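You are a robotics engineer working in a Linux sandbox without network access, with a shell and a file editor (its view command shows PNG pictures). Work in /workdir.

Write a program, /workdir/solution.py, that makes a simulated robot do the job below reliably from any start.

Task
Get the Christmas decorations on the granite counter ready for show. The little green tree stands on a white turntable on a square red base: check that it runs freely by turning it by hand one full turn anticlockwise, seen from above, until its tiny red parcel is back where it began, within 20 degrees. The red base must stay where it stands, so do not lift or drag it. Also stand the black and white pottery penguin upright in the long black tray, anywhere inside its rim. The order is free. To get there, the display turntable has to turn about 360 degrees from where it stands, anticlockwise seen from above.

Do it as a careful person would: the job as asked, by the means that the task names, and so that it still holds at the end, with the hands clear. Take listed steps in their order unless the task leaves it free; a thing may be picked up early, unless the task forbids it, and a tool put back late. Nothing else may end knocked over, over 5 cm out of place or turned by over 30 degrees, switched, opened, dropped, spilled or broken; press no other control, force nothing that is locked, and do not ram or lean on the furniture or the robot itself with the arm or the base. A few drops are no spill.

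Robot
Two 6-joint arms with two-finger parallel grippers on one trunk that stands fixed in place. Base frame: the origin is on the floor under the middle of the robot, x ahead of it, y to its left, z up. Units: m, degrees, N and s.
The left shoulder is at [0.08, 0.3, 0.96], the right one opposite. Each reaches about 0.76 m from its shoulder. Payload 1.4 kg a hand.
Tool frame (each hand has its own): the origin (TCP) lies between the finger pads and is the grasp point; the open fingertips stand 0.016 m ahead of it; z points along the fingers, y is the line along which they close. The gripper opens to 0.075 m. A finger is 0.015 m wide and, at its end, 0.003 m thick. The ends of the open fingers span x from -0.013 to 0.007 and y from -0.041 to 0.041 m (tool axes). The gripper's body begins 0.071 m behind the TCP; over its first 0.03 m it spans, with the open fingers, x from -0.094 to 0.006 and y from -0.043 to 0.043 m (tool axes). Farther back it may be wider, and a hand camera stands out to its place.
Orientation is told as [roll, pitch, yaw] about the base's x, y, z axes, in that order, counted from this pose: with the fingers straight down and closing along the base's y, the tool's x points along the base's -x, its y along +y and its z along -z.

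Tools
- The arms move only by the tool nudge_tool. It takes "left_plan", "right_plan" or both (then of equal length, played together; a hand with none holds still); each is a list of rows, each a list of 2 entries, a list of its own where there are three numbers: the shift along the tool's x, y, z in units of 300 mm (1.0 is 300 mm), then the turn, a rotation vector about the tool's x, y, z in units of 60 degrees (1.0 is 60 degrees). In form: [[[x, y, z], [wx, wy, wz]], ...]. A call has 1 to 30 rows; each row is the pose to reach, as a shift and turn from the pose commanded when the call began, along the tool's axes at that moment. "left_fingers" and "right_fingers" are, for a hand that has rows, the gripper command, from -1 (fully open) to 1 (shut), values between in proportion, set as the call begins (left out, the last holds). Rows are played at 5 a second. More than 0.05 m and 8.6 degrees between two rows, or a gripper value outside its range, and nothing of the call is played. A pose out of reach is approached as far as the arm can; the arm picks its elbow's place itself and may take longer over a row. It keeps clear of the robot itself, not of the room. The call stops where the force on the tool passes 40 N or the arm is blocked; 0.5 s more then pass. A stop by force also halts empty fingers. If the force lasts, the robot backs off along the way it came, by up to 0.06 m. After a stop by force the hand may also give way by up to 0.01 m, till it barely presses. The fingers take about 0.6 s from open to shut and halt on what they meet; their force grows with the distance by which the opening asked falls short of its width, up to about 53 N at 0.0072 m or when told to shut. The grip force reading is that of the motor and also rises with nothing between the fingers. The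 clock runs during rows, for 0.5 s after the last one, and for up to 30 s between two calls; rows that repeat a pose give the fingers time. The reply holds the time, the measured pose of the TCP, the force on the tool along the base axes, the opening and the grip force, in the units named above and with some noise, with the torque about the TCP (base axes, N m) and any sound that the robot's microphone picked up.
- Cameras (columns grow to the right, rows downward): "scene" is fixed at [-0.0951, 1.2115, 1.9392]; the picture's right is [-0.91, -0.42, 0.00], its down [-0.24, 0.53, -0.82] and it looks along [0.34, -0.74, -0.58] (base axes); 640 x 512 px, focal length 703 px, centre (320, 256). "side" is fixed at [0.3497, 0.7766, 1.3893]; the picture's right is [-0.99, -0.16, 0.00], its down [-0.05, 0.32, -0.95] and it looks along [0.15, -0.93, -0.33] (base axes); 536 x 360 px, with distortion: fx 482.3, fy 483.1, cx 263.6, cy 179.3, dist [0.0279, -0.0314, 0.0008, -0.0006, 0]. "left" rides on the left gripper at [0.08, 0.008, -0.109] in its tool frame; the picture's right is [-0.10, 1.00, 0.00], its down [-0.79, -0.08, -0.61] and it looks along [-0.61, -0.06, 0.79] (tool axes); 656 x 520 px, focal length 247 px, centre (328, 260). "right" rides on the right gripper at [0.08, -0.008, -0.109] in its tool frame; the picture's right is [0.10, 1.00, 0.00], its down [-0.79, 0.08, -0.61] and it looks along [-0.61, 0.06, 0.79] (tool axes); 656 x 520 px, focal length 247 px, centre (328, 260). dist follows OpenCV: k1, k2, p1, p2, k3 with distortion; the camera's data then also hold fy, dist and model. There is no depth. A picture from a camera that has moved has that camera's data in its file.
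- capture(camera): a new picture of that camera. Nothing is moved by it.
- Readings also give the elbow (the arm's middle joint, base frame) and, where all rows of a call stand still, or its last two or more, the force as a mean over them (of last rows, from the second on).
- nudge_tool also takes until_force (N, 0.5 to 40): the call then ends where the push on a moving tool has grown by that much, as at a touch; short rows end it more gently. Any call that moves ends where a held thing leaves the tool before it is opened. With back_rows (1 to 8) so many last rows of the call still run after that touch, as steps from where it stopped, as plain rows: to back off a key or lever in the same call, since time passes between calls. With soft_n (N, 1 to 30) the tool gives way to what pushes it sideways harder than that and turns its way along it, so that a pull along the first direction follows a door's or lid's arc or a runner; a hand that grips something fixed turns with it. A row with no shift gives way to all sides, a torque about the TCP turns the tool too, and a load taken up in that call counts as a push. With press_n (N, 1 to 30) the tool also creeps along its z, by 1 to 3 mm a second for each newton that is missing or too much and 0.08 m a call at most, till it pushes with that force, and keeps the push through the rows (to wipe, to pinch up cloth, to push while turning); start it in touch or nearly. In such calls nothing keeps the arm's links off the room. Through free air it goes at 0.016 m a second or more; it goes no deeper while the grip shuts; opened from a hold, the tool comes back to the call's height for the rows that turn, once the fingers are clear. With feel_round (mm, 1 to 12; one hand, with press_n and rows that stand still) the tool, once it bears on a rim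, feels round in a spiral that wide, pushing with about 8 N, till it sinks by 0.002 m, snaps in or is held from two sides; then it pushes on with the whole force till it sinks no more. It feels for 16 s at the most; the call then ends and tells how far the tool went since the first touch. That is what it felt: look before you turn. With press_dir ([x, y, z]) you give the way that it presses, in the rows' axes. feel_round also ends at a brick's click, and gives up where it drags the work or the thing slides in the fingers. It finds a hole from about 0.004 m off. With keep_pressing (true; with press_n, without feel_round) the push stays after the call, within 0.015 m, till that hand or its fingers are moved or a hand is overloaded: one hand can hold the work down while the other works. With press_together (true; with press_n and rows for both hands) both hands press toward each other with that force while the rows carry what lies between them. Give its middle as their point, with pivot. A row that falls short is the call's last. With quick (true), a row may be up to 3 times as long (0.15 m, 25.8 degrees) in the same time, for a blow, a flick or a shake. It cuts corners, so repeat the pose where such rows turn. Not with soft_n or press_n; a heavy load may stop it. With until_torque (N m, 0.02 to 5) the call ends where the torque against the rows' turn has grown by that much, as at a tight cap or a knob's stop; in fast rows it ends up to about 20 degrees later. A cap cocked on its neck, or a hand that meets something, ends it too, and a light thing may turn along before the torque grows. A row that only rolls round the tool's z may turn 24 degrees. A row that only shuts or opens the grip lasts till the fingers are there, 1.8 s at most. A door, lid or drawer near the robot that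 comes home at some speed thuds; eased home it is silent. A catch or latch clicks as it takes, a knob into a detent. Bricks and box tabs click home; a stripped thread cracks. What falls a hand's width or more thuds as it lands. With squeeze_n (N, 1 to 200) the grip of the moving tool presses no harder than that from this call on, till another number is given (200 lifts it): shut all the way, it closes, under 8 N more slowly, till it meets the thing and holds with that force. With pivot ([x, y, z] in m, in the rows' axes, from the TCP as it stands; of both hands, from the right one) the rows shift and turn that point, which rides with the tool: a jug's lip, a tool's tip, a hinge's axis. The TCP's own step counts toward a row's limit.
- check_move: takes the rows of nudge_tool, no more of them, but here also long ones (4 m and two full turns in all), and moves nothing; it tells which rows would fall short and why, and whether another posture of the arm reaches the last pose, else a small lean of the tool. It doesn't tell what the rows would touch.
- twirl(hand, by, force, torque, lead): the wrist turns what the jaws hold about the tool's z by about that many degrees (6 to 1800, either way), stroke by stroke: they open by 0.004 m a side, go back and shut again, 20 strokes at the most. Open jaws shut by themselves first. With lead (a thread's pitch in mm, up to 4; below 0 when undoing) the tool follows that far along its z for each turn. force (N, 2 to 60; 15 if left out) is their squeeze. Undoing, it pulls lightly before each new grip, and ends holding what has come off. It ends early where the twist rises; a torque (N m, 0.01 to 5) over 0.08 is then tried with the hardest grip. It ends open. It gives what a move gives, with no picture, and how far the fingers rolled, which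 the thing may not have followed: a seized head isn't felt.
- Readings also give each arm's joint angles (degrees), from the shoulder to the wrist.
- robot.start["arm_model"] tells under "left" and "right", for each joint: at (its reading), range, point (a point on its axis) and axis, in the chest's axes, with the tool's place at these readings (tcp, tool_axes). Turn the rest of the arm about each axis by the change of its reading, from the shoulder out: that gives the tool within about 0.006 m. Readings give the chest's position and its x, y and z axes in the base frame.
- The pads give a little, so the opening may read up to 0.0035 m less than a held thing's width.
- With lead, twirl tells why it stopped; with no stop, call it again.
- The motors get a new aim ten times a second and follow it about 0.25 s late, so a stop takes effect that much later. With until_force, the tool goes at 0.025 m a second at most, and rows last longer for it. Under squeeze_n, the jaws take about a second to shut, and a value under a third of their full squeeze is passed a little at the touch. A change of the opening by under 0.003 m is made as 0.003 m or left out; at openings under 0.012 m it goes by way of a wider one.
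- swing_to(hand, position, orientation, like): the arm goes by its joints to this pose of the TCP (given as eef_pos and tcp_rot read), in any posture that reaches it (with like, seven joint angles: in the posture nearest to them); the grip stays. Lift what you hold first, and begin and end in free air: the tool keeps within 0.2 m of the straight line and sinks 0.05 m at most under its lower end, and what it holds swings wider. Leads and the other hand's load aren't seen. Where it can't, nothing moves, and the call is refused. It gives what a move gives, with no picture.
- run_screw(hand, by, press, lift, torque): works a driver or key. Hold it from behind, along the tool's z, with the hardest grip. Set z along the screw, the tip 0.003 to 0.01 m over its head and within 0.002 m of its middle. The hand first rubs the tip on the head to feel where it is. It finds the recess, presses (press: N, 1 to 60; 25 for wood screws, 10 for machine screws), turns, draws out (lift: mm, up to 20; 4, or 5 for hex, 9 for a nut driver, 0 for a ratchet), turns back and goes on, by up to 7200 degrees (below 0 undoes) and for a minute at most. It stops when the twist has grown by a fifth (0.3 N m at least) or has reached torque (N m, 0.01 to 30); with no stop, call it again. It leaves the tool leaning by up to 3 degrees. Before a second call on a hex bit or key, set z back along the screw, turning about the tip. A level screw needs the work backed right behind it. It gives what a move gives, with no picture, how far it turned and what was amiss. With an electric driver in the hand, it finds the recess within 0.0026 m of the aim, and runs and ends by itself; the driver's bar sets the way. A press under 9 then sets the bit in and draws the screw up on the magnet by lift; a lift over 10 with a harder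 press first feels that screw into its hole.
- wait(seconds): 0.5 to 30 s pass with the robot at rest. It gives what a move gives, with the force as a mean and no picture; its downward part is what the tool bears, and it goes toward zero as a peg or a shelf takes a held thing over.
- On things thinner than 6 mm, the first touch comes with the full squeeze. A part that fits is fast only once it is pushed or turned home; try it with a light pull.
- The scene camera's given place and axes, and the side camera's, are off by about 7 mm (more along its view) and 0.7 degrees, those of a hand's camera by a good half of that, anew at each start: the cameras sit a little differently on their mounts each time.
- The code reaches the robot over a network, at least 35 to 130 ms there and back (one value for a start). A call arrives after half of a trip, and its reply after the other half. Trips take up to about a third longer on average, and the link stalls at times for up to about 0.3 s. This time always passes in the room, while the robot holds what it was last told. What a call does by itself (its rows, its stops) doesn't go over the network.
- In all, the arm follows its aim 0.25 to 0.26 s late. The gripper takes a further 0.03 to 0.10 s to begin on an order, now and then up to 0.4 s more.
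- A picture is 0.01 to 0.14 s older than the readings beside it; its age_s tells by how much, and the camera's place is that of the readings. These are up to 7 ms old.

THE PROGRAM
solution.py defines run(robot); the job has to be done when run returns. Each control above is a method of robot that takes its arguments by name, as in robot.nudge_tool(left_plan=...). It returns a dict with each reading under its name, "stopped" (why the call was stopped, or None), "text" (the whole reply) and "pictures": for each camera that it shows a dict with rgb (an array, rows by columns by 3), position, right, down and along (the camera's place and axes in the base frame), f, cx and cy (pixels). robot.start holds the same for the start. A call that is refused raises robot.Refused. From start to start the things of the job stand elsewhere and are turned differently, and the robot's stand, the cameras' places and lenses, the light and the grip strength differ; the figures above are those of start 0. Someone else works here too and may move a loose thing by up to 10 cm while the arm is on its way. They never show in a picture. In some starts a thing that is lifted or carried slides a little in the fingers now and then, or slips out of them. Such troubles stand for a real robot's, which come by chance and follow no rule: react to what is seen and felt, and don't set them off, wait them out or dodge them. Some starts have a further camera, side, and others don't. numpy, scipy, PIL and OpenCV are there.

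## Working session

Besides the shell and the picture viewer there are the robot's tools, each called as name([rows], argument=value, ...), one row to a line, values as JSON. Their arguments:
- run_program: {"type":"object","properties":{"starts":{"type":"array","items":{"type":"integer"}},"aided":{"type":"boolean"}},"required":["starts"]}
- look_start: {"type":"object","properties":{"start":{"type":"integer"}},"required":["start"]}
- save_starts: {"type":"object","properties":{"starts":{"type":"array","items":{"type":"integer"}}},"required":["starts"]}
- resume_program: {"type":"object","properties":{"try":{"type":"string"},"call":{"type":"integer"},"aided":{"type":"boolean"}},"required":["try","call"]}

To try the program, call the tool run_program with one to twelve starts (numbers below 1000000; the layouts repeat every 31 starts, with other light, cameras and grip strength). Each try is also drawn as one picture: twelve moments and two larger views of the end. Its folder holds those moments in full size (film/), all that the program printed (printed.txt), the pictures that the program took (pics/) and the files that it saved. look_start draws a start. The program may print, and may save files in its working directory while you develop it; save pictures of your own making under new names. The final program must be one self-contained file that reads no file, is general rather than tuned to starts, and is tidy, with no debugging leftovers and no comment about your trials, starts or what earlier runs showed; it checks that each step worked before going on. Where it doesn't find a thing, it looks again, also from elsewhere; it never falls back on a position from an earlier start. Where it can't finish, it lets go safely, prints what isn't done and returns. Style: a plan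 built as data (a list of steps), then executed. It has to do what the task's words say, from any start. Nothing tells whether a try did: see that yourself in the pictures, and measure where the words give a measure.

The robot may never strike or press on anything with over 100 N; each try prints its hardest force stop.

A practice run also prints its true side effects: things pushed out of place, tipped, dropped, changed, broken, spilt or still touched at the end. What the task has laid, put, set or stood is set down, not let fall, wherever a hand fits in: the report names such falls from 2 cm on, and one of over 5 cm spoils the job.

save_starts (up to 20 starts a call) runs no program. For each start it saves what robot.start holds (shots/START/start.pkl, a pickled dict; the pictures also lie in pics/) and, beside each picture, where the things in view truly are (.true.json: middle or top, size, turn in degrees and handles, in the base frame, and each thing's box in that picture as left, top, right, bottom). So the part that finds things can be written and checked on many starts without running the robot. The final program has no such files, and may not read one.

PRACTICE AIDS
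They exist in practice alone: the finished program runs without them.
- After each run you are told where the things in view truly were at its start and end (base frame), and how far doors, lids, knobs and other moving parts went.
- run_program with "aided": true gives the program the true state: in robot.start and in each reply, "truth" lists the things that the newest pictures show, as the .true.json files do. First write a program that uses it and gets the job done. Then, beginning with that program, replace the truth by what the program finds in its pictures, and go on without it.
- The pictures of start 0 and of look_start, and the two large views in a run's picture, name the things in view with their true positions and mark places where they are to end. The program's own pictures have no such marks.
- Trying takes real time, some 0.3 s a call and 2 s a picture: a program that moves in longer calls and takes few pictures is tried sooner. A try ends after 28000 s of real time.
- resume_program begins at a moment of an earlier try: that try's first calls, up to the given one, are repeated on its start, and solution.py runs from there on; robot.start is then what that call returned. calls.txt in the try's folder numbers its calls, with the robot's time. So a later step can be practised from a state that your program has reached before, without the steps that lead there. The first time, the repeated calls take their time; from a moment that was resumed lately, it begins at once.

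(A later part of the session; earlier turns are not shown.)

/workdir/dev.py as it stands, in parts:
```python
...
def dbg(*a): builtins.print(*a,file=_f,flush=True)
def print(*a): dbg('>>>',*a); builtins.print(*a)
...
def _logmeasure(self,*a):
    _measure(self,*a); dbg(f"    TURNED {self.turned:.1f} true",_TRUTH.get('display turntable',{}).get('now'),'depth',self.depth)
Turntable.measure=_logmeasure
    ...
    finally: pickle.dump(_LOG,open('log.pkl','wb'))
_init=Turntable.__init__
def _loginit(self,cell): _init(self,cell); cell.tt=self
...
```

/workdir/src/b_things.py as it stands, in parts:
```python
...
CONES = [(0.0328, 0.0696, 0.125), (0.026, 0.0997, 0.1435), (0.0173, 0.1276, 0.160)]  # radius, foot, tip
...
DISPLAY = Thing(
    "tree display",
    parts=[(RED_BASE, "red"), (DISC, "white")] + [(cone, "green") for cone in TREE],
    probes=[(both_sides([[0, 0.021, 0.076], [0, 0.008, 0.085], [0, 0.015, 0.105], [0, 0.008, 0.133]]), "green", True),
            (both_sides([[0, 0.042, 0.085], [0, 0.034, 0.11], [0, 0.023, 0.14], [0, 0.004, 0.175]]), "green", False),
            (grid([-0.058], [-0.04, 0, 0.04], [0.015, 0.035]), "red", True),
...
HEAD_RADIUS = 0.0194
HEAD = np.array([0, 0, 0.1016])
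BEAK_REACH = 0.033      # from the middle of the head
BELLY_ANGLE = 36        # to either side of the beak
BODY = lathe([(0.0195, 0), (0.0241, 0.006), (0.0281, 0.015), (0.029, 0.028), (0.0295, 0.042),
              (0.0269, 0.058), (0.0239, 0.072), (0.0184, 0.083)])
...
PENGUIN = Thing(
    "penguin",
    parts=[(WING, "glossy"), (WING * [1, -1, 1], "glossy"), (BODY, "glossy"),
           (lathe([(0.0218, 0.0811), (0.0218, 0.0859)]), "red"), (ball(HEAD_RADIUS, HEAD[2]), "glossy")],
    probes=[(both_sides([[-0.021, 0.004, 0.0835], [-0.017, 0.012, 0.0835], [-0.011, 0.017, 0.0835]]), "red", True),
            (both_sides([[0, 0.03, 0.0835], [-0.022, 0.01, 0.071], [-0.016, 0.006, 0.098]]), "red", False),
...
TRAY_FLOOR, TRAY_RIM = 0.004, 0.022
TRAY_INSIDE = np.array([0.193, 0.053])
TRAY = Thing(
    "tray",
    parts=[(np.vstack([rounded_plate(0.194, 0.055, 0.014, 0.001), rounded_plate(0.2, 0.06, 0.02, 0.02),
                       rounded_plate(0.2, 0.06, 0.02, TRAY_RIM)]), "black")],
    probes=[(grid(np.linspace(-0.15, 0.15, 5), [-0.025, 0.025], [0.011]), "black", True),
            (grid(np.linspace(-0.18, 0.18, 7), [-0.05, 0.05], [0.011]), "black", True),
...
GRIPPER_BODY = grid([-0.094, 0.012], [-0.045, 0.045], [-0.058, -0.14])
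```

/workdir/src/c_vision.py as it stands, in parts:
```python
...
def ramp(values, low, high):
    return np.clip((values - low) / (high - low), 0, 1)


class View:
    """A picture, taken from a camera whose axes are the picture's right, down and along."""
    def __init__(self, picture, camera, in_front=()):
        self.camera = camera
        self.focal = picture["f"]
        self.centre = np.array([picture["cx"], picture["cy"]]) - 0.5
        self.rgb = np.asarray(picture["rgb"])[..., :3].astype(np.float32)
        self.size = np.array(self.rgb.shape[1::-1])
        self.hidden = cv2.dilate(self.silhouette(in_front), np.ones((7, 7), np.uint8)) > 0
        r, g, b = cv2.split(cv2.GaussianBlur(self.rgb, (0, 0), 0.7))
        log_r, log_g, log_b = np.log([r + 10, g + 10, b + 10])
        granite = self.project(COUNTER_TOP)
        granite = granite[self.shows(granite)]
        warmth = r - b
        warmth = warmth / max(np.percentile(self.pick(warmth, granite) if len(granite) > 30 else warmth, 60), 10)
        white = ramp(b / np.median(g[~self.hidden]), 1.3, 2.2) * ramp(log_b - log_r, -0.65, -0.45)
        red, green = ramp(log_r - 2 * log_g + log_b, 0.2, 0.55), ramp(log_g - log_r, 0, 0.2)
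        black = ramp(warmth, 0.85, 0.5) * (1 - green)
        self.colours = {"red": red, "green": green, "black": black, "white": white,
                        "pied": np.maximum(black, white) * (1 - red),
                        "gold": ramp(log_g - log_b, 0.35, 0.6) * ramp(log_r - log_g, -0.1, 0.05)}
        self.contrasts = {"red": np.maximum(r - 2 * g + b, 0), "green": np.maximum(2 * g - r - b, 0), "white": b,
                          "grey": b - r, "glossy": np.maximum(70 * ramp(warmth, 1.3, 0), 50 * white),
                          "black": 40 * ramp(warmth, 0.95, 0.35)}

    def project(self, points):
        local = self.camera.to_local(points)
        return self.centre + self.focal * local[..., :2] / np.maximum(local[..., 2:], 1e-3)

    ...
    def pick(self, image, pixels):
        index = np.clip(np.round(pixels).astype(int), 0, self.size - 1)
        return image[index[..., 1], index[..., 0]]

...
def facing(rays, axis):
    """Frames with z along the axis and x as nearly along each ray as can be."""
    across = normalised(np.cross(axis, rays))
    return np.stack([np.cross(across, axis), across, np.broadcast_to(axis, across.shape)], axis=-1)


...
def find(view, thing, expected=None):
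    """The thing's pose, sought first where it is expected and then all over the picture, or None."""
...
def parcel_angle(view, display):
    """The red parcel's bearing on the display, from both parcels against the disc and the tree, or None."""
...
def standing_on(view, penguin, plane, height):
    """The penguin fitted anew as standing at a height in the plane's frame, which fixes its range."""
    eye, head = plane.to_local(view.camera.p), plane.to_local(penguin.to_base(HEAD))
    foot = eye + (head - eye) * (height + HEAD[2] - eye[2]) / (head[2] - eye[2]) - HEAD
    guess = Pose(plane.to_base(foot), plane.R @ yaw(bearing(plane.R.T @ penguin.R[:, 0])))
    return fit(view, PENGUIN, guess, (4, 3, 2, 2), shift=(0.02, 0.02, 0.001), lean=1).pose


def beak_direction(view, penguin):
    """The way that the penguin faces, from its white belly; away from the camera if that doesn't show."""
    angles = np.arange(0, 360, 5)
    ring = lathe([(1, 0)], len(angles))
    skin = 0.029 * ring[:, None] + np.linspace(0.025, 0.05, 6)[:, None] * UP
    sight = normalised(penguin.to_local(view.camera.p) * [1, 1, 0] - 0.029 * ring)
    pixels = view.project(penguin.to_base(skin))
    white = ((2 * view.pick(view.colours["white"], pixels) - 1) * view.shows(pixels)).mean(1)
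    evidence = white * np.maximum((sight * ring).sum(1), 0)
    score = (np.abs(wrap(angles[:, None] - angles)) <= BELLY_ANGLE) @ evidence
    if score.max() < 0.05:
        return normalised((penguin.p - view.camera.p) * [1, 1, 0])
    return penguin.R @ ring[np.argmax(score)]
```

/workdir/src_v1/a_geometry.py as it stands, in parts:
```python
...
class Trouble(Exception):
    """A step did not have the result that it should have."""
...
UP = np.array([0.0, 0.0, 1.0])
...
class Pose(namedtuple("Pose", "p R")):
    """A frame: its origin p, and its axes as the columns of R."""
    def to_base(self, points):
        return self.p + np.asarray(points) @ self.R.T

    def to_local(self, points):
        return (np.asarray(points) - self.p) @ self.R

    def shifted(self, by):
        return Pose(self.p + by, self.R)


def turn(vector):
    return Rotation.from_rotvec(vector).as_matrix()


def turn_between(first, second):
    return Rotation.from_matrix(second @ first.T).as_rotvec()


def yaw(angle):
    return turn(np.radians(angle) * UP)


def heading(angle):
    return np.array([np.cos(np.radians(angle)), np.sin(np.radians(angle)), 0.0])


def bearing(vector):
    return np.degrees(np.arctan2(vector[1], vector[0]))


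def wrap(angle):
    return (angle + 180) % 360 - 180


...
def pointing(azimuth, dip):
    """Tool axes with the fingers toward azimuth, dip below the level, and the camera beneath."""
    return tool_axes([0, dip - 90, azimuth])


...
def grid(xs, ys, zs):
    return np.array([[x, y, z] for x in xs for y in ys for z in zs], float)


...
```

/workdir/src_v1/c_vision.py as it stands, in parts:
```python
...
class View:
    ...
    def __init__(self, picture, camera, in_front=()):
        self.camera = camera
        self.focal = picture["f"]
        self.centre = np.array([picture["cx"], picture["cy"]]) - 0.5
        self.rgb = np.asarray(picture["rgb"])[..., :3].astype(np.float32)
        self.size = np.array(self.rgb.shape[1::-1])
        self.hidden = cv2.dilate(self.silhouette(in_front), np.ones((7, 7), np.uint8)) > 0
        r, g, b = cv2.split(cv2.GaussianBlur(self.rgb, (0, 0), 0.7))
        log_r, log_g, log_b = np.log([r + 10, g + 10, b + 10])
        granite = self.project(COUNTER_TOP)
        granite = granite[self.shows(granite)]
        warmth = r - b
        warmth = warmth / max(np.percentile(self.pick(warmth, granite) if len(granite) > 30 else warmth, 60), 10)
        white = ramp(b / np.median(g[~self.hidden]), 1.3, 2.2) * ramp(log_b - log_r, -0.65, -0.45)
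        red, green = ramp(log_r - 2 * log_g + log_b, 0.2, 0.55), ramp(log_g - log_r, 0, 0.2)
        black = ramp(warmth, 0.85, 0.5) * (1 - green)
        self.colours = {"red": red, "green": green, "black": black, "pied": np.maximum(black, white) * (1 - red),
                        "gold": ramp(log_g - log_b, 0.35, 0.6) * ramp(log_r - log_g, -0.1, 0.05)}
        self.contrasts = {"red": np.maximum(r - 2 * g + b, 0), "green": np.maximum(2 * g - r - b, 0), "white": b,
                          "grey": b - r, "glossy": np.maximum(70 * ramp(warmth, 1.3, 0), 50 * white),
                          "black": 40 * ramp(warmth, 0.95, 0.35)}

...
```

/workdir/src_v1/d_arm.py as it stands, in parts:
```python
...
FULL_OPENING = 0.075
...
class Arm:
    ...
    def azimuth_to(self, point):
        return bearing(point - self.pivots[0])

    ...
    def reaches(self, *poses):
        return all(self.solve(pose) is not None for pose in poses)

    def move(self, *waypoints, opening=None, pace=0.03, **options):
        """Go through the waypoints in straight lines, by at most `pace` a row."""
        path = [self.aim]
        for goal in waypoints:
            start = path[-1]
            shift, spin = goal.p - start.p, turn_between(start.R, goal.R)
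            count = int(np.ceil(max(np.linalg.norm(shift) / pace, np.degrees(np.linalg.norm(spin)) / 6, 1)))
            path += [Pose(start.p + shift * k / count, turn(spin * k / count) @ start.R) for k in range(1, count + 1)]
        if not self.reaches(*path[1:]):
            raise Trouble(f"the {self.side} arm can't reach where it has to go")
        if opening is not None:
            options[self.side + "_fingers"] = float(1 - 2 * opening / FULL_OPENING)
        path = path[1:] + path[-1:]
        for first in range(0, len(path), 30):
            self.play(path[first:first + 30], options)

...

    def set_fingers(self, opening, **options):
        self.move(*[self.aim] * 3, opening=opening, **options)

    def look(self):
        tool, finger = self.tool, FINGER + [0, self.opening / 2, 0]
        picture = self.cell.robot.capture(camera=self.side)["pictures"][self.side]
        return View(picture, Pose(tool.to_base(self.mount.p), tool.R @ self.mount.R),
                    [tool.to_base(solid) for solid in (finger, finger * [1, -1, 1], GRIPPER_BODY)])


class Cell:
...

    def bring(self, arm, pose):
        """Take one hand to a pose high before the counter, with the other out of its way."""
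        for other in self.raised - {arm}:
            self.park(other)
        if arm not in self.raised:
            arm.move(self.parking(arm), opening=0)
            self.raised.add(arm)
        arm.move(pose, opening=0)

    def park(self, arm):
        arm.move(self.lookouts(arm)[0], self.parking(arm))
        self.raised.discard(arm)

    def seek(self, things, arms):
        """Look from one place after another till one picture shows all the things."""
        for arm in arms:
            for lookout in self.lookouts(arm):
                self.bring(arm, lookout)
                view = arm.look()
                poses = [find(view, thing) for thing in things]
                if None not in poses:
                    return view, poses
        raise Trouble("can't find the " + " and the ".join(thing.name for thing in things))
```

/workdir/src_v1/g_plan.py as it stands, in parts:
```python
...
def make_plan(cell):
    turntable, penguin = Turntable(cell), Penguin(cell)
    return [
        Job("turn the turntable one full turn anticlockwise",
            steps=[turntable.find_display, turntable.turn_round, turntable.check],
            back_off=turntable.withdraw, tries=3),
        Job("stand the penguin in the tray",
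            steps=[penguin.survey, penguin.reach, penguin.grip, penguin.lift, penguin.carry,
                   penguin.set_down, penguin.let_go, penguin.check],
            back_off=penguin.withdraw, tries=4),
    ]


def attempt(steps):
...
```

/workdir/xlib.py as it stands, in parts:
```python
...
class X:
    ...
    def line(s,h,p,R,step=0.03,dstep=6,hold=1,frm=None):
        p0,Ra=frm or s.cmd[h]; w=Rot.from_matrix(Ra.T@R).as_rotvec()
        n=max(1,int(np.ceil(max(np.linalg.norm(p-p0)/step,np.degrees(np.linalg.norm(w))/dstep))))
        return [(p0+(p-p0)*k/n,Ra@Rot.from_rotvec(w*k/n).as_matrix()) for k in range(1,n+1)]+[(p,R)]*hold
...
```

```bash
cd /workdir && python - <<'EOF'
p='src/c_vision.py'; s=open(p).read()
s=s.replace('''"black": black, "white": white,
                        "pied": np.maximum(black, white) * (1 - red),
''','''"black": black, "pied": np.maximum(black, white) * (1 - red),
''')
s=s.replace('''"black": 40 * ramp(warmth, 0.95, 0.35)}''','''"black": 40 * ramp(warmth, 0.95, 0.35), "orange": log_r - log_b}''')
s=s[:s.index('def beak_direction')]+'''def beak_side(view, penguin):
    """1 if the beak sticks out to the left of the head as the camera sees it, -1 if to the right, else 0."""
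    head = penguin.to_base(HEAD)
    frame = Pose(head, facing((head - view.camera.p)[None], penguin.R[:, 2])[0])
    bumps = {0: 0.06}
    for side in (1, -1):
        pixels = view.project(frame.to_base(grid([0], side * np.array([0.023, 0.0245, 0.026]), np.linspace(-0.01, 0.006, 17))))
        column = view.pick(view.contrasts["orange"], pixels).reshape(3, -1).mean(0)
        bumps[side] = (column[4:-4] - np.maximum(column[:-8], column[8:])).max()
    return max(bumps, key=bumps.get)


'''
open(p,'w').write(s)
p='src/b_things.py'; s=open(p).read()
s=s.replace("BEAK_REACH = 0.033      # from the middle of the head\nBELLY_ANGLE = 36        # to either side of the beak\n","BEAK_LENGTH = 0.012\n")
open(p,'w').write(s)

p='src/a_geometry.py'; s=open(p).read()
s=s.replace('''        return Pose(self.p + by, self.R)
''','''        return Pose(self.p + by, self.R)

    def toward(self, other, share):
        return Pose(self.p + share * (other.p - self.p), turn(share * turn_between(self.R, other.R)) @ self.R)

    def carrying(self, inner):
        """The pose of something whose pose in this frame is `inner`."""
        return Pose(self.to_base(inner.p), self.R @ inner.R)

    def inverse(self):
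        return Pose(-self.p @ self.R, self.R.T)
''')
open(p,'w').write(s)

p='src/d_arm.py'; s=open(p).read()
s=s.replace('''            shift, spin = goal.p - start.p, turn_between(start.R, goal.R)
            count = int(np.ceil(max(np.linalg.norm(shift) / pace, np.degrees(np.linalg.norm(spin)) / 6, 1)))
            path += [Pose(start.p + shift * k / count, turn(spin * k / count) @ start.R) for k in range(1, count + 1)]
''','''            angle = np.degrees(np.linalg.norm(turn_between(start.R, goal.R)))
            count = int(np.ceil(max(np.linalg.norm(goal.p - start.p) / pace, angle / 6, 1)))
            path += [start.toward(goal, k / count) for k in range(1, count + 1)]
''')
s=s.replace('''    def move(self, *waypoints''','''    def within_reach(self, pose):
        """The pose, drawn toward the shoulder by a little if it has to be."""
        for back in np.arange(0, 0.03, 0.002):
            nearer = pose.shifted(-back * heading(self.azimuth_to(pose.p)))
            if self.reaches(nearer):
                return nearer
        return pose

    def move(self, *waypoints''')
s=s.replace('''    def set_fingers(''','''    def correct(self, goal, pace=0.01):
        """Move the aim on by what the soft arm still lacks to be at the goal."""
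        self.move(self.within_reach(Pose(goal.p - self.lag, goal.R @ self.tool.R.T @ self.aim.R)), pace=pace)

    def set_fingers(''')
s=s.replace('''        return View(picture, Pose(tool.to_base(self.mount.p), tool.R @ self.mount.R),
                    [tool.to_base(solid) for solid in (finger, finger * [1, -1, 1], GRIPPER_BODY)])
''','''        return View(picture, tool.carrying(self.mount),
                    [tool.to_base(solid) for solid in (finger, finger * [1, -1, 1], GRIPPER_BODY)])

    def look_at(self, thing, expected, within):
        """A new view and the thing's pose in it, which has to be near the one expected."""
        view = self.look()
        pose = find(view, thing, expected)
        if pose is None:
            raise Trouble(f"lost sight of the {thing.name}")
        if np.linalg.norm(pose.to_base(thing.anchor[2] * UP) - expected.to_base(thing.anchor[2] * UP)) > within:
            raise Trouble(f"the {thing.name} is no longer where it stood")
        return view, pose

    def back_away(self):
        """Open the fingers and draw them off whatever is between them."""
        self.move(self.within_reach(self.aim.shifted(0.02 * UP - 0.08 * self.aim.R[:, 2])), pace=0.015)
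'''.replace("Open the fingers and draw them off whatever is between them.","Draw the open fingers off whatever is between them."))
s=s.replace('''    def bring(self, arm, pose):''','''    def bring(self, arm, pose, opening=0):''')
s=s.replace('''        arm.move(pose, opening=0)
''','''        arm.move(pose, pose, pose, opening=opening)
''')
open(p,'w').write(s)
EOF
cat > src/e_turn.py <<'EOF'
# ---------------------------------------------------------------- turning the turntable

PAD = np.array([-0.003, 0, 0.001])      # the middle of the finger pads, tool frame


class Turntable:
    """Pinches the tree's top tier lightly and swings the hand round it, as often as a full turn takes."""

    TIER_RADIUS, TIER_HEIGHT = CONES[-1][:2]
    SQUEEZE = 10
    TOLERANCE = 5

    def __init__(self, cell):
        self.cell = cell
        self.arm = self.dip = self.span = self.end = None
        self.display = self.first_angle = self.first_place = None
        self.turned = 0.0

    def pose(self, display, azimuth, back=0.0):
        """The tool's pose with the tier between the pads, or that far back from it."""
        R = display.R @ pointing(azimuth - bearing(display.R[:, 0]), self.dip)
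        return Pose(display.to_base(self.TIER_HEIGHT * UP) - R @ (PAD + [0, 0, back]), R)

    def swing(self, start, end, display_at_end):
        """Go round the tree, which the arm's readings put in a slightly different place from each side."""
        shares = np.linspace(0, 1, int(abs(end - start) / 5) + 2)[1:]
        self.arm.move(*[self.pose(self.display.toward(display_at_end, share), start + share * (end - start))
                        for share in shares])

    def adopt(self, display):
        """Keep the frame of the square base turned the same way from one sighting to the next."""
        before = 0 if self.display is None else bearing(self.display.R[:, 0])
        self.display = Pose(display.p, display.R @ yaw(90 * round((before - bearing(display.R[:, 0])) / 90)))

    def look(self, within=0.02):
        view, display = self.arm.look_at(DISPLAY, self.display, within)
        self.adopt(display)
        return view

    def find_display(self):
        _, (display,) = self.cell.seek([DISPLAY], [self.cell.left, self.cell.right])
        self.adopt(display)
        arms = [self.cell.left, self.cell.right][::1 if display.p[1] > 0 else -1]
        for self.dip, self.span in ((35, 76), (30, 76), (30, 63), (22, 63), (15, 47)):
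            for self.arm in arms:
                self.end = self.arm.azimuth_to(display.p) + self.span / 2
                if self.arm.reaches(*[self.pose(self.display, azimuth, -0.02) for azimuth in (self.end - self.span, self.end)]):
                    return
        raise Trouble("the turntable is out of reach")

    def reach_tree(self):
        self.cell.bring(self.arm, self.pose(self.display, self.end, 0.13), FULL_OPENING)
        self.look(within=0.06)
        self.arm.move(self.pose(self.display, self.end, 0.055))
        self.look()
        self.arm.move(self.pose(self.display, self.end), pace=0.012)
        self.measure(0)

    def measure(self, expected):
        """Update how far the disc has turned; `expected` is the change since the last measure."""
        self.turned += expected
        angle = parcel_angle(self.look(), self.display)
        if angle is None:
            self.arm.move(self.pose(self.display, self.end, 0.06))
            angle = parcel_angle(self.look(), self.display)
            self.arm.move(self.pose(self.display, self.end), pace=0.012)
        if angle is None:
            raise Trouble("can't make out the parcels")
        if self.first_angle is None:
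            self.first_angle, self.first_place = angle, self.display.p
        self.turned += wrap(angle - self.first_angle - self.turned)

    def stroke(self, angle):
        """Swing back with open fingers, pinch, and swing forward by the angle."""
        arm, start, display_at_end = self.arm, self.end - angle, self.display
        self.swing(self.end, start, self.display)
        self.look()
        arm.move(self.pose(self.display, start))
        arm.set_fingers(0, squeeze_n=self.SQUEEZE)
        if abs(arm.opening - 2 * self.TIER_RADIUS) > 0.012:
            raise Trouble("the fingers have missed the tree's top tier")
        self.swing(start, self.end, display_at_end)
        arm.set_fingers(FULL_OPENING)
        self.measure(angle)

    def turn_round(self):
        for _ in range(12):
            remaining = 360 - self.turned
            if abs(remaining) < self.TOLERANCE:
                return
            self.stroke(max(remaining / np.ceil(abs(remaining) / self.span), -8))
        raise Trouble(f"the turntable has turned by {self.turned:.0f} degrees")

    def check_base(self):
        shift = np.linalg.norm((self.display.p - self.first_place)[:2])
        print(f"The turntable has turned by {self.turned:.0f} degrees; its base is {1000 * shift:.0f} mm from where it stood.")

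    def withdraw(self):
        if self.arm in self.cell.raised:
            self.arm.set_fingers(FULL_OPENING)
            self.arm.back_away()
        self.cell.park_all()


EOF
cat > src/f_penguin.py <<'EOF'
# ---------------------------------------------------------------- moving the penguin

HAND_BALLS = np.array([[-0.02, 0.04, -0.045, 0.03], [-0.02, -0.04, -0.045, 0.03], [-0.045, 0, -0.09, 0.06],
                       [-0.045, 0, -0.16, 0.05], [-0.045, 0, -0.23, 0.05], [0.08, 0, -0.109, 0.02]])  # middle, radius


class Penguin:
    """Takes the penguin by its head, carries it low over the rim and sets it down in the tray."""

    OPENING = 0.054         # little more than the head, as the penguin may stand close to a post
    SQUEEZE = 30
    CARRY_HEIGHT = 0.034
    SAG, DROOP = 0.016, 3   # how far the soft arm sinks and tips under the penguin's weight

    def __init__(self, cell):
        self.cell = cell
        self.arm = self.azimuth = None
        self.penguin = self.tray = self.display = None
        self.beak = 0
        self.origin = self.goal = self.in_hand = None

    def lifted(self, pose, height):
        """Where to aim so that the loaded hand comes to rest that high over the pose."""
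        return Pose(pose.p + (height + self.SAG) * UP + 0.005 * pose.R[:, 2],
                    pose.R @ turn(np.radians([0, -self.DROOP, 0])))

    def grasp(self, arm, azimuth):
        """The steepest grasp from that azimuth from which the arm can still lift, and its dip."""
        head, level = self.penguin.to_base(HEAD), self.tray.R @ yaw(-bearing(self.tray.R[:, 0]))
        for dip in range(26, 1, -2):
            R = level @ pointing(azimuth, dip)
            pose = Pose(head - R @ (PAD + [0, -self.beak * BEAK_LENGTH / 2, np.interp(dip, [10, 18], [0.006, 0])]), R)
            spare = np.interp(dip, [12, 18], [-0.008, 0.006]) * heading(arm.azimuth_to(head))
            if arm.reaches(pose, self.lifted(pose, self.CARRY_HEIGHT).shifted(spare)):
                return pose, dip
        return pose, 0

    def clearance(self, pose):
        """The least gap between the hand and the tree display on the way in to this pose."""
        if self.display is None:
            return 1.0
        middles = self.display.to_local(np.vstack([pose.to_base(HAND_BALLS[:, :3] - [0, 0, back]) for back in (0, 0.05, 0.1)]))
        radii = np.tile(HAND_BALLS[:, 3], 3)
        girth = np.interp(middles[:, 2] - radii, [0.05, 0.07, 0.16, 0.2], [0.085, 0.035, 0, -0.1])
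        return (np.hypot(*middles[:, :2].T) - radii - girth).min()

    def choose_grasp(self, arms):
        """The arm and azimuth that give a steep grasp, square to the shelves and clear of the display."""
        def merit(choice):
            arm, azimuth = choice
            pose, dip = self.grasp(arm, azimuth)
            distance = np.linalg.norm(pose.p - arm.pivots[0])
            return min(dip, 18) + 0.2 * dip - 0.2 * abs(azimuth) - 40 * distance - 1000 * max(0.02 - self.clearance(pose), 0)

        self.arm, self.azimuth = max([(arm, arm.azimuth_to(self.penguin.p) + aside)
                                      for arm in arms for aside in (0, -10, 10, -20, 20, -32, 32)], key=merit)

    def survey(self):
        arms = [self.cell.right, self.cell.left]
        view, (penguin, self.tray) = self.cell.seek([PENGUIN, TRAY], arms)
        self.penguin, self.display, self.beak = standing_on(view, penguin, self.tray, 0), find(view, DISPLAY), 0
        self.choose_grasp(arms)
        middle = (self.tray.p + self.place()) / 2
        azimuth = 0.6 * self.arm.azimuth_to(middle)
        self.cell.bring(self.arm, Pose(middle - 0.16 * heading(azimuth) + 0.22 * UP, pointing(azimuth, 45)))
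        view = self.arm.look()
        penguin, tray = find(view, PENGUIN), find(view, TRAY)
        if penguin is None or tray is None:
            raise Trouble("lost sight of the penguin or the tray")
        self.penguin, self.tray = standing_on(view, penguin, tray, 0), tray
        self.choose_grasp([self.arm])

    def place(self):
        """The point on the tray's middle line nearest the penguin, well clear of the ends."""
        return self.tray.to_base([np.clip(self.tray.to_local(self.penguin.p)[0], -0.11, 0.11), 0, TRAY_FLOOR])

    def reach_head(self):
        arm, place, surveyed = self.arm, self.place(), self.penguin.p
        for back, above, within in ((0.10, 0.035, 0.03), (0.055, 0.012, 0.015)):
            pose, _ = self.grasp(arm, self.azimuth)
            arm.move(pose.shifted(above * UP - back * pose.R[:, 2]), opening=self.OPENING, pace=0.02)
            view, self.penguin = arm.look_at(PENGUIN, self.penguin, within)
        self.beak = beak_side(view, self.penguin)
        pose, dip = self.grasp(arm, self.azimuth)
        if not dip:
            raise Trouble("the penguin is out of reach")
        arm.move(pose.shifted(0.003 * UP - 0.04 * pose.R[:, 2]), pose, opening=self.OPENING + abs(self.beak) * BEAK_LENGTH, pace=0.008)
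        for _ in range(4):
            head = self.penguin.to_base(HEAD)
            _, self.penguin = arm.look_at(PENGUIN, self.penguin, 0.015)
            pose = pose.shifted(self.penguin.to_base(HEAD) - head)
            if np.all(np.abs(arm.tool.to_local(pose.p)) < [0.005, 0.005, 0.005]):
                self.origin = self.penguin.p
                self.goal = place + (self.origin - surveyed) * [0.7, 0.7, 1]
                return
            arm.correct(pose)
        raise Trouble("can't get the fingers round the penguin's head")

    def look_at_load(self):
        """Find how the penguin hangs in the fingers; if the picture doesn't tell, it hangs as before."""
        if self.arm.opening < HEAD_RADIUS:
            self.in_hand = None
            raise Trouble("the penguin is not in the fingers")
        tool = self.arm.tool
        expected = tool.carrying(self.in_hand)
        self.penguin = find(self.arm.look(), PENGUIN, expected) or expected
        self.in_hand = tool.inverse().carrying(self.penguin)

    def upright_at(self, foot):
        """The tool's pose that has the penguin standing upright with its foot there."""
        R = turn(np.cross(self.penguin.R[:, 2], self.tray.R[:, 2])) @ self.penguin.R
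        return Pose(foot, R).carrying(self.in_hand.inverse())

    def grip(self):
        self.in_hand = self.arm.tool.inverse().carrying(self.penguin)
        self.arm.set_fingers(0, squeeze_n=self.SQUEEZE)
        self.look_at_load()

    def lift(self):
        arm, tool = self.arm, self.arm.tool
        arm.move(*[arm.within_reach(self.lifted(tool, height)) for height in (0, self.CARRY_HEIGHT)], pace=0.01)
        self.hold_over(self.origin, within=0.04)

    def carry(self):
        self.hold_over(self.goal, within=0.007)

    def hold_over(self, place, within):
        """Bring the penguin over the place, just high enough to pass the tray's rim."""
        foot = np.r_[place[:2], self.origin[2] + self.CARRY_HEIGHT]
        for _ in range(5):
            self.look_at_load()
            if np.linalg.norm((foot - self.penguin.p)[:2]) < within and foot[2] - self.penguin.p[2] < 0.005:
                return
            self.arm.correct(self.upright_at(foot), pace=0.015)
        raise Trouble("can't bring the penguin to where it has to go")

    def set_down(self):
        """Lower the penguin till the hand sinks no more, and let the tray take its whole weight."""
        arm = self.arm
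        arm.correct(self.upright_at(self.goal), pace=0.006)
        stalls = 0
        for _ in range(10):
            height = arm.tool.p[2]
            arm.move(arm.aim.shifted(-0.005 * UP))
            stalls = stalls + 1 if height - arm.tool.p[2] < 0.0015 else 0
            if stalls == 2:
                break
        arm.move(arm.within_reach(arm.tool))
        self.look_at_load()
        if stalls < 2 or self.penguin.p[2] - self.goal[2] > 0.011:
            raise Trouble("the penguin doesn't come to rest where it should")

    def let_go(self):
        self.arm.set_fingers(self.OPENING + BEAK_LENGTH)
        self.in_hand = None
        self.arm.back_away()

    def check_tray(self):
        view, (penguin, tray) = self.cell.seek([PENGUIN, TRAY], [self.arm])
        place = tray.to_local(standing_on(view, penguin, tray, TRAY_FLOOR).p)
        if np.any(np.abs(place[:2]) > TRAY_INSIDE - 0.02):
            raise Trouble("the penguin is not inside the rim")
        print(f"The penguin stands in the tray, {1000 * abs(place[1]):.0f} mm from its middle line.")

    def withdraw(self):
        """Put a penguin that is still held back where it stood, and take the hands away."""
        if self.in_hand is not None:
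            self.goal = self.origin
            attempt([self.lift, self.carry, self.set_down])
        if self.arm in self.cell.raised and self.arm.tool.p[0] > 0.43:
            self.let_go()
        self.cell.park_all()


EOF
python - <<'EOF'
p='/workdir/src/g_plan.py'; s=open(p).read()
s=s.replace("turntable.find_display, turntable.turn_round, turntable.check]","turntable.find_display, turntable.reach_tree, turntable.turn_round, turntable.check_base]")
s=s.replace("penguin.reach,","penguin.reach_head,").replace("penguin.check]","penguin.check_tray]").replace("tries=4","tries=6").replace("tries=3","tries=4")
open(p,'w').write(s)
p='/workdir/src/d_arm.py'; s=open(p).read()
s=s.replace('''    def seek(''','''    def park_all(self):
        for arm in list(self.raised):
            self.park(arm)

    def seek(''')
open(p,'w').write(s)
p='/workdir/dev.py'; s=open(p).read()
s=s.replace(",'depth',self.depth)",",'base',_TRUTH.get('turning tree display',{}).get('centre'),_TRUTH.get('turning tree display',{}).get('tilt'))")
s=s[:s.index("_init=Turntable.__init__")]
s+='''_choose=Penguin.choose_grasp
def _logchoose(self,arms):
    _choose(self,arms); p,d=self.grasp(self.arm,self.azimuth); dbg(f"    GRASP {self.arm.side} az {self.azimuth:.0f} dip {d} clear {self.clearance(p):.3f} penguin {self.penguin.p} place {self.place()}")
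Penguin.choose_grasp=_logchoose
_beak=beak_side
def beak_side(v,p):
    b=_beak(v,p); T=_TRUTH.get('pottery penguin'); dbg('    BEAK',b,T and round(wrap(T['yaw']-90-bearing(v.camera.p-p.p)))); return b
'''
open(p,'w').write(s)
EOF
sh mk.sh; python - <<'EOF'
exec(open('/workdir/final.py').read())
R=pointing(0,20); R2=R@turn(np.radians([0,-3,0])); print(np.degrees(np.arcsin(-R2[2,2])), R[:,1])
EOF
```

```text
17.0 [0. 1. 0.]
```

run_program(starts=[1,11,26,16,7,5], aided=true)

```text
start 1: the program ran to its end; ended at 296 s after 158 calls; force stops 0; side effects: penguin figurine tipped; pottery penguin was let fall 4 cm into its place; picture: runs/008_start1/film.png
truly, at the start (base frame, m): display turntable middle [0.55, 0.269, 1.014], turned to 0.0 degrees (shut 0.0, open 360.0); pottery penguin middle [0.648, -0.027, 0.994], turned -120.0 degrees; black tray top [0.55, -0.045, 0.938], turned -90.0 degrees; left stocking holder middle [0.245, -0.49, 0.893], turned -90.0 degrees; turning tree display middle [0.55, 0.27, 0.959], turned -90.0 degrees; long black tray middle [0.55, -0.045, 0.945], turned -90.0 degrees; tall cookie tin middle [0.6, 0.515, 1.048], turned -90.0 degrees; left christmas stocking middle [0.212, -0.488, 0.558], its own corners [[0.249, -0.392, 0.457], [0.196, -0.53, 0.342], [0.167, -0.602, 0.735], [0.212, -0.488, 0.821]], 20% lying open; near cupboard left door middle [0.493, 0.448, 0.509], turned to 0.0 degrees (shut 0.0, open 88.0)
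truly, at the end (base frame, m): display turntable middle [0.55, 0.269, 1.014], turned to 363.8 degrees (shut 0.0, open 360.0); pottery penguin middle [0.509, -0.087, 0.975], turned -47.0 degrees; black tray top [0.546, -0.045, 0.938], turned -89.0 degrees; turning tree display middle [0.549, 0.269, 0.959], turned -90.0 degrees; left stocking holder middle [0.245, -0.49, 0.893], turned -90.0 degrees; long black tray middle [0.546, -0.045, 0.945], turned -89.0 degrees; tall cookie tin middle [0.6, 0.515, 1.048], turned -90.0 degrees; cookie tin lid middle [0.6, 0.515, 1.155], turned -90.0 degrees
truly, parts that move: display turntable turns from 0 (shut) to 360 (open) degrees: 0 at the start, 0 to 363.8 on the way, 363.8 at the end; near cupboard left door turns from 0 (shut) to 88 (open) degrees: 0 at the start, 0 to 0 on the way, 0 at the end
The turntable has turned by 364 degrees; its base is 3 mm from where it stood.
Reach head: the penguin is no longer where it stood.
Set down: the penguin doesn't come to rest where it should.
Lift: the right arm can't reach where it has to go.
Survey: can't find the penguin and the tray.
Survey: can't find the penguin and the tray.
Survey: can't find the penguin and the tray.
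Survey: can't find the penguin and the tray.
Not done: stand the penguin in the tray.

start 11: the program ran to its end; ended at 135 s after 78 calls; force stops 0; side effects: none; picture: runs/008_start11/film.png
truly, at the start (base frame, m): display turntable middle [0.55, 0.069, 1.014], turned to 0.0 degrees (shut 0.0, open 360.0); pottery penguin middle [0.673, -0.154, 0.994], turned -163.0 degrees; black tray top [0.55, -0.245, 0.938], turned -90.0 degrees; long black tray middle [0.55, -0.245, 0.945], turned -90.0 degrees; turning display switch middle [0.545, 0.133, 0.958], slid to 0.0 (shut 0.0, open 0.01); tall cookie tin middle [0.6, 0.315, 1.048], turned -90.0 degrees; turning tree display middle [0.55, 0.07, 0.959], turned -90.0 degrees; left stocking holder middle [0.245, -0.69, 0.893], turned -90.0 degrees; cookie tin lid middle [0.6, 0.315, 1.155], turned -90.0 degrees; stocking loop middle [0.21, -0.691, 0.844], turned -91.0 degrees; near cupboard right door middle [0.493, -0.27, 0.509], turned to 0.0 degrees (shut 0.0, open 88.0); near cupboard left door middle [0.493, 0.248, 0.509], turned to 0.0 degrees (shut 0.0, open 88.0)
truly, at the end (base frame, m): display turntable middle [0.549, 0.068, 1.014], turned to 361.5 degrees (shut 0.0, open 360.0); pottery penguin middle [0.55, -0.158, 0.998], turned -161.0 degrees; black tray top [0.539, -0.245, 0.938], turned -87.0 degrees; long black tray middle [0.539, -0.245, 0.945], turned -87.0 degrees; tall cookie tin middle [0.6, 0.315, 1.048], turned -90.0 degrees; turning tree display middle [0.548, 0.069, 0.959], turned -90.0 degrees; cookie tin lid middle [0.6, 0.315, 1.155], turned -90.0 degrees
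truly, parts that move: display turntable turns from 0 (shut) to 360 (open) degrees: 0 at the start, 0 to 361.5 on the way, 361.5 at the end; turning display switch slides from 0 (shut) to 10 (open) mm: 0 at the start, 0 to 0 on the way, 0 at the end; near cupboard right door turns from 0 (shut) to 88 (open) degrees: 0 at the start, 0 to 0 on the way, 0 at the end; near cupboard left door turns from 0 (shut) to 88 (open) degrees: 0 at the start, 0 to 0 on the way, 0 at the end
The turntable has turned by 361 degrees; its base is 3 mm from where it stood.
The penguin stands in the tray, 11 mm from its middle line.

start 26: the program ran to its end; ended at 160 s after 78 calls; force stops 0; side effects: none; picture: runs/008_start26/film.png
truly, at the start (base frame, m): display turntable middle [0.6, 0.331, 1.014], turned to 0.0 degrees (shut 0.0, open 360.0); pottery penguin middle [0.738, -0.011, 0.994], turned -157.0 degrees; black tray top [0.59, 0.008, 0.938], turned -89.0 degrees; turning tree display middle [0.6, 0.332, 0.959], turned -90.0 degrees; turning display switch middle [0.595, 0.395, 0.958], slid to 0.0 (shut 0.0, open 0.01); left stocking holder middle [0.295, -0.49, 0.893], turned -90.0 degrees; stocking loop middle [0.26, -0.491, 0.844], turned -91.0 degrees; long black tray middle [0.59, 0.008, 0.945], turned -89.0 degrees; tall cookie tin middle [0.65, 0.577, 1.048], turned -90.0 degrees; left christmas stocking middle [0.262, -0.488, 0.558], its own corners [[0.299, -0.392, 0.457], [0.246, -0.53, 0.342], [0.217, -0.602, 0.735], [0.262, -0.488, 0.821]], 20% lying open; near cupboard left door middle [0.543, 0.448, 0.509], turned to 0.0 degrees (shut 0.0, open 88.0); near cupboard right door middle [0.543, -0.07, 0.509], turned to 0.0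 degrees (shut 0.0, open 88.0)
truly, at the end (base frame, m): display turntable middle [0.579, 0.323, 1.014], turned to 361.3 degrees (shut 0.0, open 360.0); pottery penguin middle [0.738, -0.011, 0.994], turned -157.0 degrees; black tray top [0.59, 0.008, 0.938], turned -89.0 degrees; turning tree display middle [0.578, 0.324, 0.959], turned -100.0 degrees; left stocking holder middle [0.295, -0.49, 0.893], turned -90.0 degrees; turning display switch middle [0.585, 0.387, 0.958], slid to 0.0 (shut 0.0, open 0.01); stocking loop middle [0.26, -0.491, 0.844], turned -91.0 degrees; long black tray middle [0.59, 0.008, 0.945], turned -89.0 degrees
truly, parts that move: display turntable turns from 0 (shut) to 360 (open) degrees: 0 at the start, 0 to 368.1 on the way, 361.3 at the end; turning display switch slides from 0 (shut) to 10 (open) mm: 0 at the start, 0 to 0 on the way, 0 at the end; near cupboard left door turns from 0 (shut) to 88 (open) degrees: 0 at the start, 0 to 0 on the way, 0 at the end; near cupboard right door turns from 0 (shut) to 88 (open) degrees: 0 at the start, 0 to 0 on the way, 0 at the end
The turntable has turned by 361 degrees; its base is 23 mm from where it stood.
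Survey: the right arm can't reach where it has to go.
Survey: the right arm can't reach where it has to go.
Survey: the right arm can't reach where it has to go.
Survey: the right arm can't reach where it has to go.
Survey: the right arm can't reach where it has to go.
Survey: the right arm can't reach where it has to go.
Not done: stand the penguin in the tray.

start 16: the program ran to its end; ended at 288 s after 145 calls; force stops 0; side effects: penguin figurine tipped; penguin figurine was dropped, not set down; pottery penguin was let fall 5 cm into its place; picture: runs/008_start16/film.png
truly, at the start (base frame, m): display turntable middle [0.55, 0.271, 1.014], turned to 0.0 degrees (shut 0.0, open 360.0); pottery penguin middle [0.668, 0.09, 0.994], turned -9.0 degrees; black tray top [0.55, -0.043, 0.938], turned -90.0 degrees; left stocking holder middle [0.245, -0.54, 0.893], turned -90.0 degrees; turning tree display middle [0.55, 0.272, 0.959], turned -90.0 degrees; stocking loop middle [0.21, -0.541, 0.844], turned -91.0 degrees; long black tray middle [0.55, -0.043, 0.945], turned -90.0 degrees; tall cookie tin middle [0.6, 0.517, 1.048], turned -90.0 degrees; left christmas stocking middle [0.212, -0.538, 0.558], its own corners [[0.249, -0.442, 0.457], [0.196, -0.58, 0.342], [0.167, -0.652, 0.735], [0.212, -0.538, 0.821]], 20% lying open; near cupboard left door middle [0.493, 0.398, 0.509], turned to 0.0 degrees (shut 0.0, open 88.0)
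truly, at the end (base frame, m): display turntable middle [0.55, 0.27, 1.014], turned to 364.4 degrees (shut 0.0, open 360.0); pottery penguin middle [0.726, 0.281, 0.963], turned -27.0 degrees; black tray top [0.55, -0.043, 0.938], turned -90.0 degrees; turning tree display middle [0.549, 0.271, 0.959], turned -90.0 degrees; long black tray middle [0.55, -0.043, 0.945], turned -90.0 degrees; left stocking holder middle [0.245, -0.54, 0.893], turned -90.0 degrees; stocking loop middle [0.21, -0.541, 0.844], turned -91.0 degrees; tall cookie tin middle [0.6, 0.517, 1.048], turned -90.0 degrees; cookie tin lid middle [0.6, 0.517, 1.155], turned -90.0 degrees
truly, parts that move: display turntable turns from 0 (shut) to 360 (open) degrees: 0 at the start, -0.3 to 364.4 on the way, 364.4 at the end; near cupboard left door turns from 0 (shut) to 88 (open) degrees: 0 at the start, 0 to 0 on the way, 0 at the end
The turntable has turned by 364 degrees; its base is 3 mm from where it stood.
Reach head: the penguin is no longer where it stood.
Lift: the left arm stopped short: stopped in row 7 (left hand): the held thing left the tool; the commanded pose is now the measured one.
Lift: the penguin is not in the fingers.
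Survey: can't find the penguin and the tray.
Survey: can't find the penguin and the tray.
Survey: can't find the penguin and the tray.
Survey: can't find the penguin and the tray.
Not done: stand the penguin in the tray.

start 7: the program ran to its end; ended at 289 s after 169 calls; force stops 0; side effects: none; picture: runs/008_start7/film.png
truly, at the start (base frame, m): display turntable middle [0.6, 0.079, 1.014], turned to 0.0 degrees (shut 0.0, open 360.0); pottery penguin middle [0.727, -0.164, 0.994], turned -98.0 degrees; black tray top [0.6, -0.235, 0.938], turned -90.0 degrees; long black tray middle [0.6, -0.235, 0.945], turned -90.0 degrees; tall cookie tin middle [0.65, 0.325, 1.048], turned -90.0 degrees; turning tree display middle [0.6, 0.08, 0.959], turned -90.0 degrees; left stocking holder middle [0.295, -0.64, 0.893], turned -90.0 degrees; stocking loop middle [0.26, -0.641, 0.844], turned -91.0 degrees; cookie tin lid middle [0.65, 0.325, 1.155], turned -90.0 degrees; large pine cone middle [0.445, -0.685, 1.011], turned -90.0 degrees; near cupboard left door middle [0.543, 0.298, 0.509], turned to 0.0 degrees (shut 0.0, open 88.0); near cupboard right door middle [0.543, -0.22, 0.509], turned to 0.0 degrees (shut 0.0, open 88.0)
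truly, at the end (base frame, m): display turntable middle [0.598, 0.079, 1.014], turned to 362.5 degrees (shut 0.0, open 360.0); pottery penguin middle [0.598, -0.153, 0.998], turned -112.0 degrees; black tray top [0.589, -0.235, 0.938], turned -87.0 degrees; long black tray middle [0.589, -0.235, 0.945], turned -87.0 degrees; turning display switch middle [0.594, 0.143, 0.958], slid to 0.0 (shut 0.0, open 0.01); tall cookie tin middle [0.65, 0.325, 1.048], turned -90.0 degrees; turning tree display middle [0.598, 0.08, 0.959], turned -91.0 degrees; cookie tin lid middle [0.65, 0.325, 1.155], turned -90.0 degrees; left stocking holder middle [0.295, -0.64, 0.893], turned -90.0 degrees
truly, parts that move: display turntable turns from 0 (shut) to 360 (open) degrees: 0 at the start, 0 to 362.5 on the way, 362.5 at the end; near cupboard left door turns from 0 (shut) to 88 (open) degrees: 0 at the start, 0 to 0 on the way, 0 at the end; near cupboard right door turns from 0 (shut) to 88 (open) degrees: 0 at the start, 0 to 0 on the way, 0 at the end; turning display switch slides from 0 (shut) to 10 (open) mm: 0 at the start, 0 to 0 on the way, 0 at the end
The turntable has turned by 362 degrees; its base is 3 mm from where it stood.
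Lift: the right arm stopped short: stopped in row 7 (right hand): the held thing left the tool; the commanded pose is now the measured one.
Lift: the penguin is not in the fingers.
Reach head: can't get the fingers round the penguin's head.
Reach head: can't get the fingers round the penguin's head.
Lift: the right arm stopped short: stopped in row 8 (right hand): the held thing left the tool; the commanded pose is now the measured one.
Lift: the penguin is not in the fingers.
The penguin stands in the tray, 15 mm from its middle line.

start 5: the program ran to its end; ended at 139 s after 81 calls; force stops 0; side effects: none; picture: runs/008_start5/film.png
truly, at the start (base frame, m): display turntable middle [0.55, 0.257, 1.014], turned to 0.0 degrees (shut 0.0, open 360.0); pottery penguin middle [0.683, -0.006, 0.994], turned -171.0 degrees; black tray top [0.55, -0.057, 0.938], turned -90.0 degrees; left stocking holder middle [0.245, -0.49, 0.893], turned -90.0 degrees; turning display switch middle [0.545, 0.321, 0.958], slid to 0.0 (shut 0.0, open 0.01); turning tree display middle [0.55, 0.258, 0.959], turned -90.0 degrees; stocking loop middle [0.21, -0.491, 0.844], turned -91.0 degrees; long black tray middle [0.55, -0.057, 0.945], turned -90.0 degrees; tall cookie tin middle [0.6, 0.503, 1.048], turned -90.0 degrees; left christmas stocking middle [0.212, -0.488, 0.558], its own corners [[0.249, -0.392, 0.457], [0.196, -0.53, 0.342], [0.167, -0.602, 0.735], [0.212, -0.488, 0.821]], 20% lying open; near cupboard left door middle [0.493, 0.448, 0.509], turned to 0.0 degrees (shut 0.0, open 88.0)
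truly, at the end (base frame, m): display turntable middle [0.549, 0.257, 1.014], turned to 363.8 degrees (shut 0.0, open 360.0); pottery penguin middle [0.556, -0.004, 0.998], turned -172.0 degrees; black tray top [0.534, -0.059, 0.938], turned -86.0 degrees; turning tree display middle [0.549, 0.257, 0.959], turned -90.0 degrees; turning display switch middle [0.543, 0.32, 0.958], slid to 0.0 (shut 0.0, open 0.01); long black tray middle [0.534, -0.059, 0.945], turned -86.0 degrees; left stocking holder middle [0.245, -0.49, 0.893], turned -90.0 degrees; stocking loop middle [0.21, -0.491, 0.844], turned -91.0 degrees; tall cookie tin middle [0.6, 0.503, 1.048], turned -90.0 degrees; cookie tin lid middle [0.6, 0.503, 1.155], turned -90.0 degrees
truly, parts that move: display turntable turns from 0 (shut) to 360 (open) degrees: 0 at the start, 0 to 363.8 on the way, 363.8 at the end; turning display switch slides from 0 (shut) to 10 (open) mm: 0 at the start, 0 to 0 on the way, 0 at the end; near cupboard left door turns from 0 (shut) to 88 (open) degrees: 0 at the start, 0 to 0 on the way, 0 at the end
The turntable has turned by 363 degrees; its base is 3 mm from where it stood.
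The penguin stands in the tray, 19 mm from its middle line.
```

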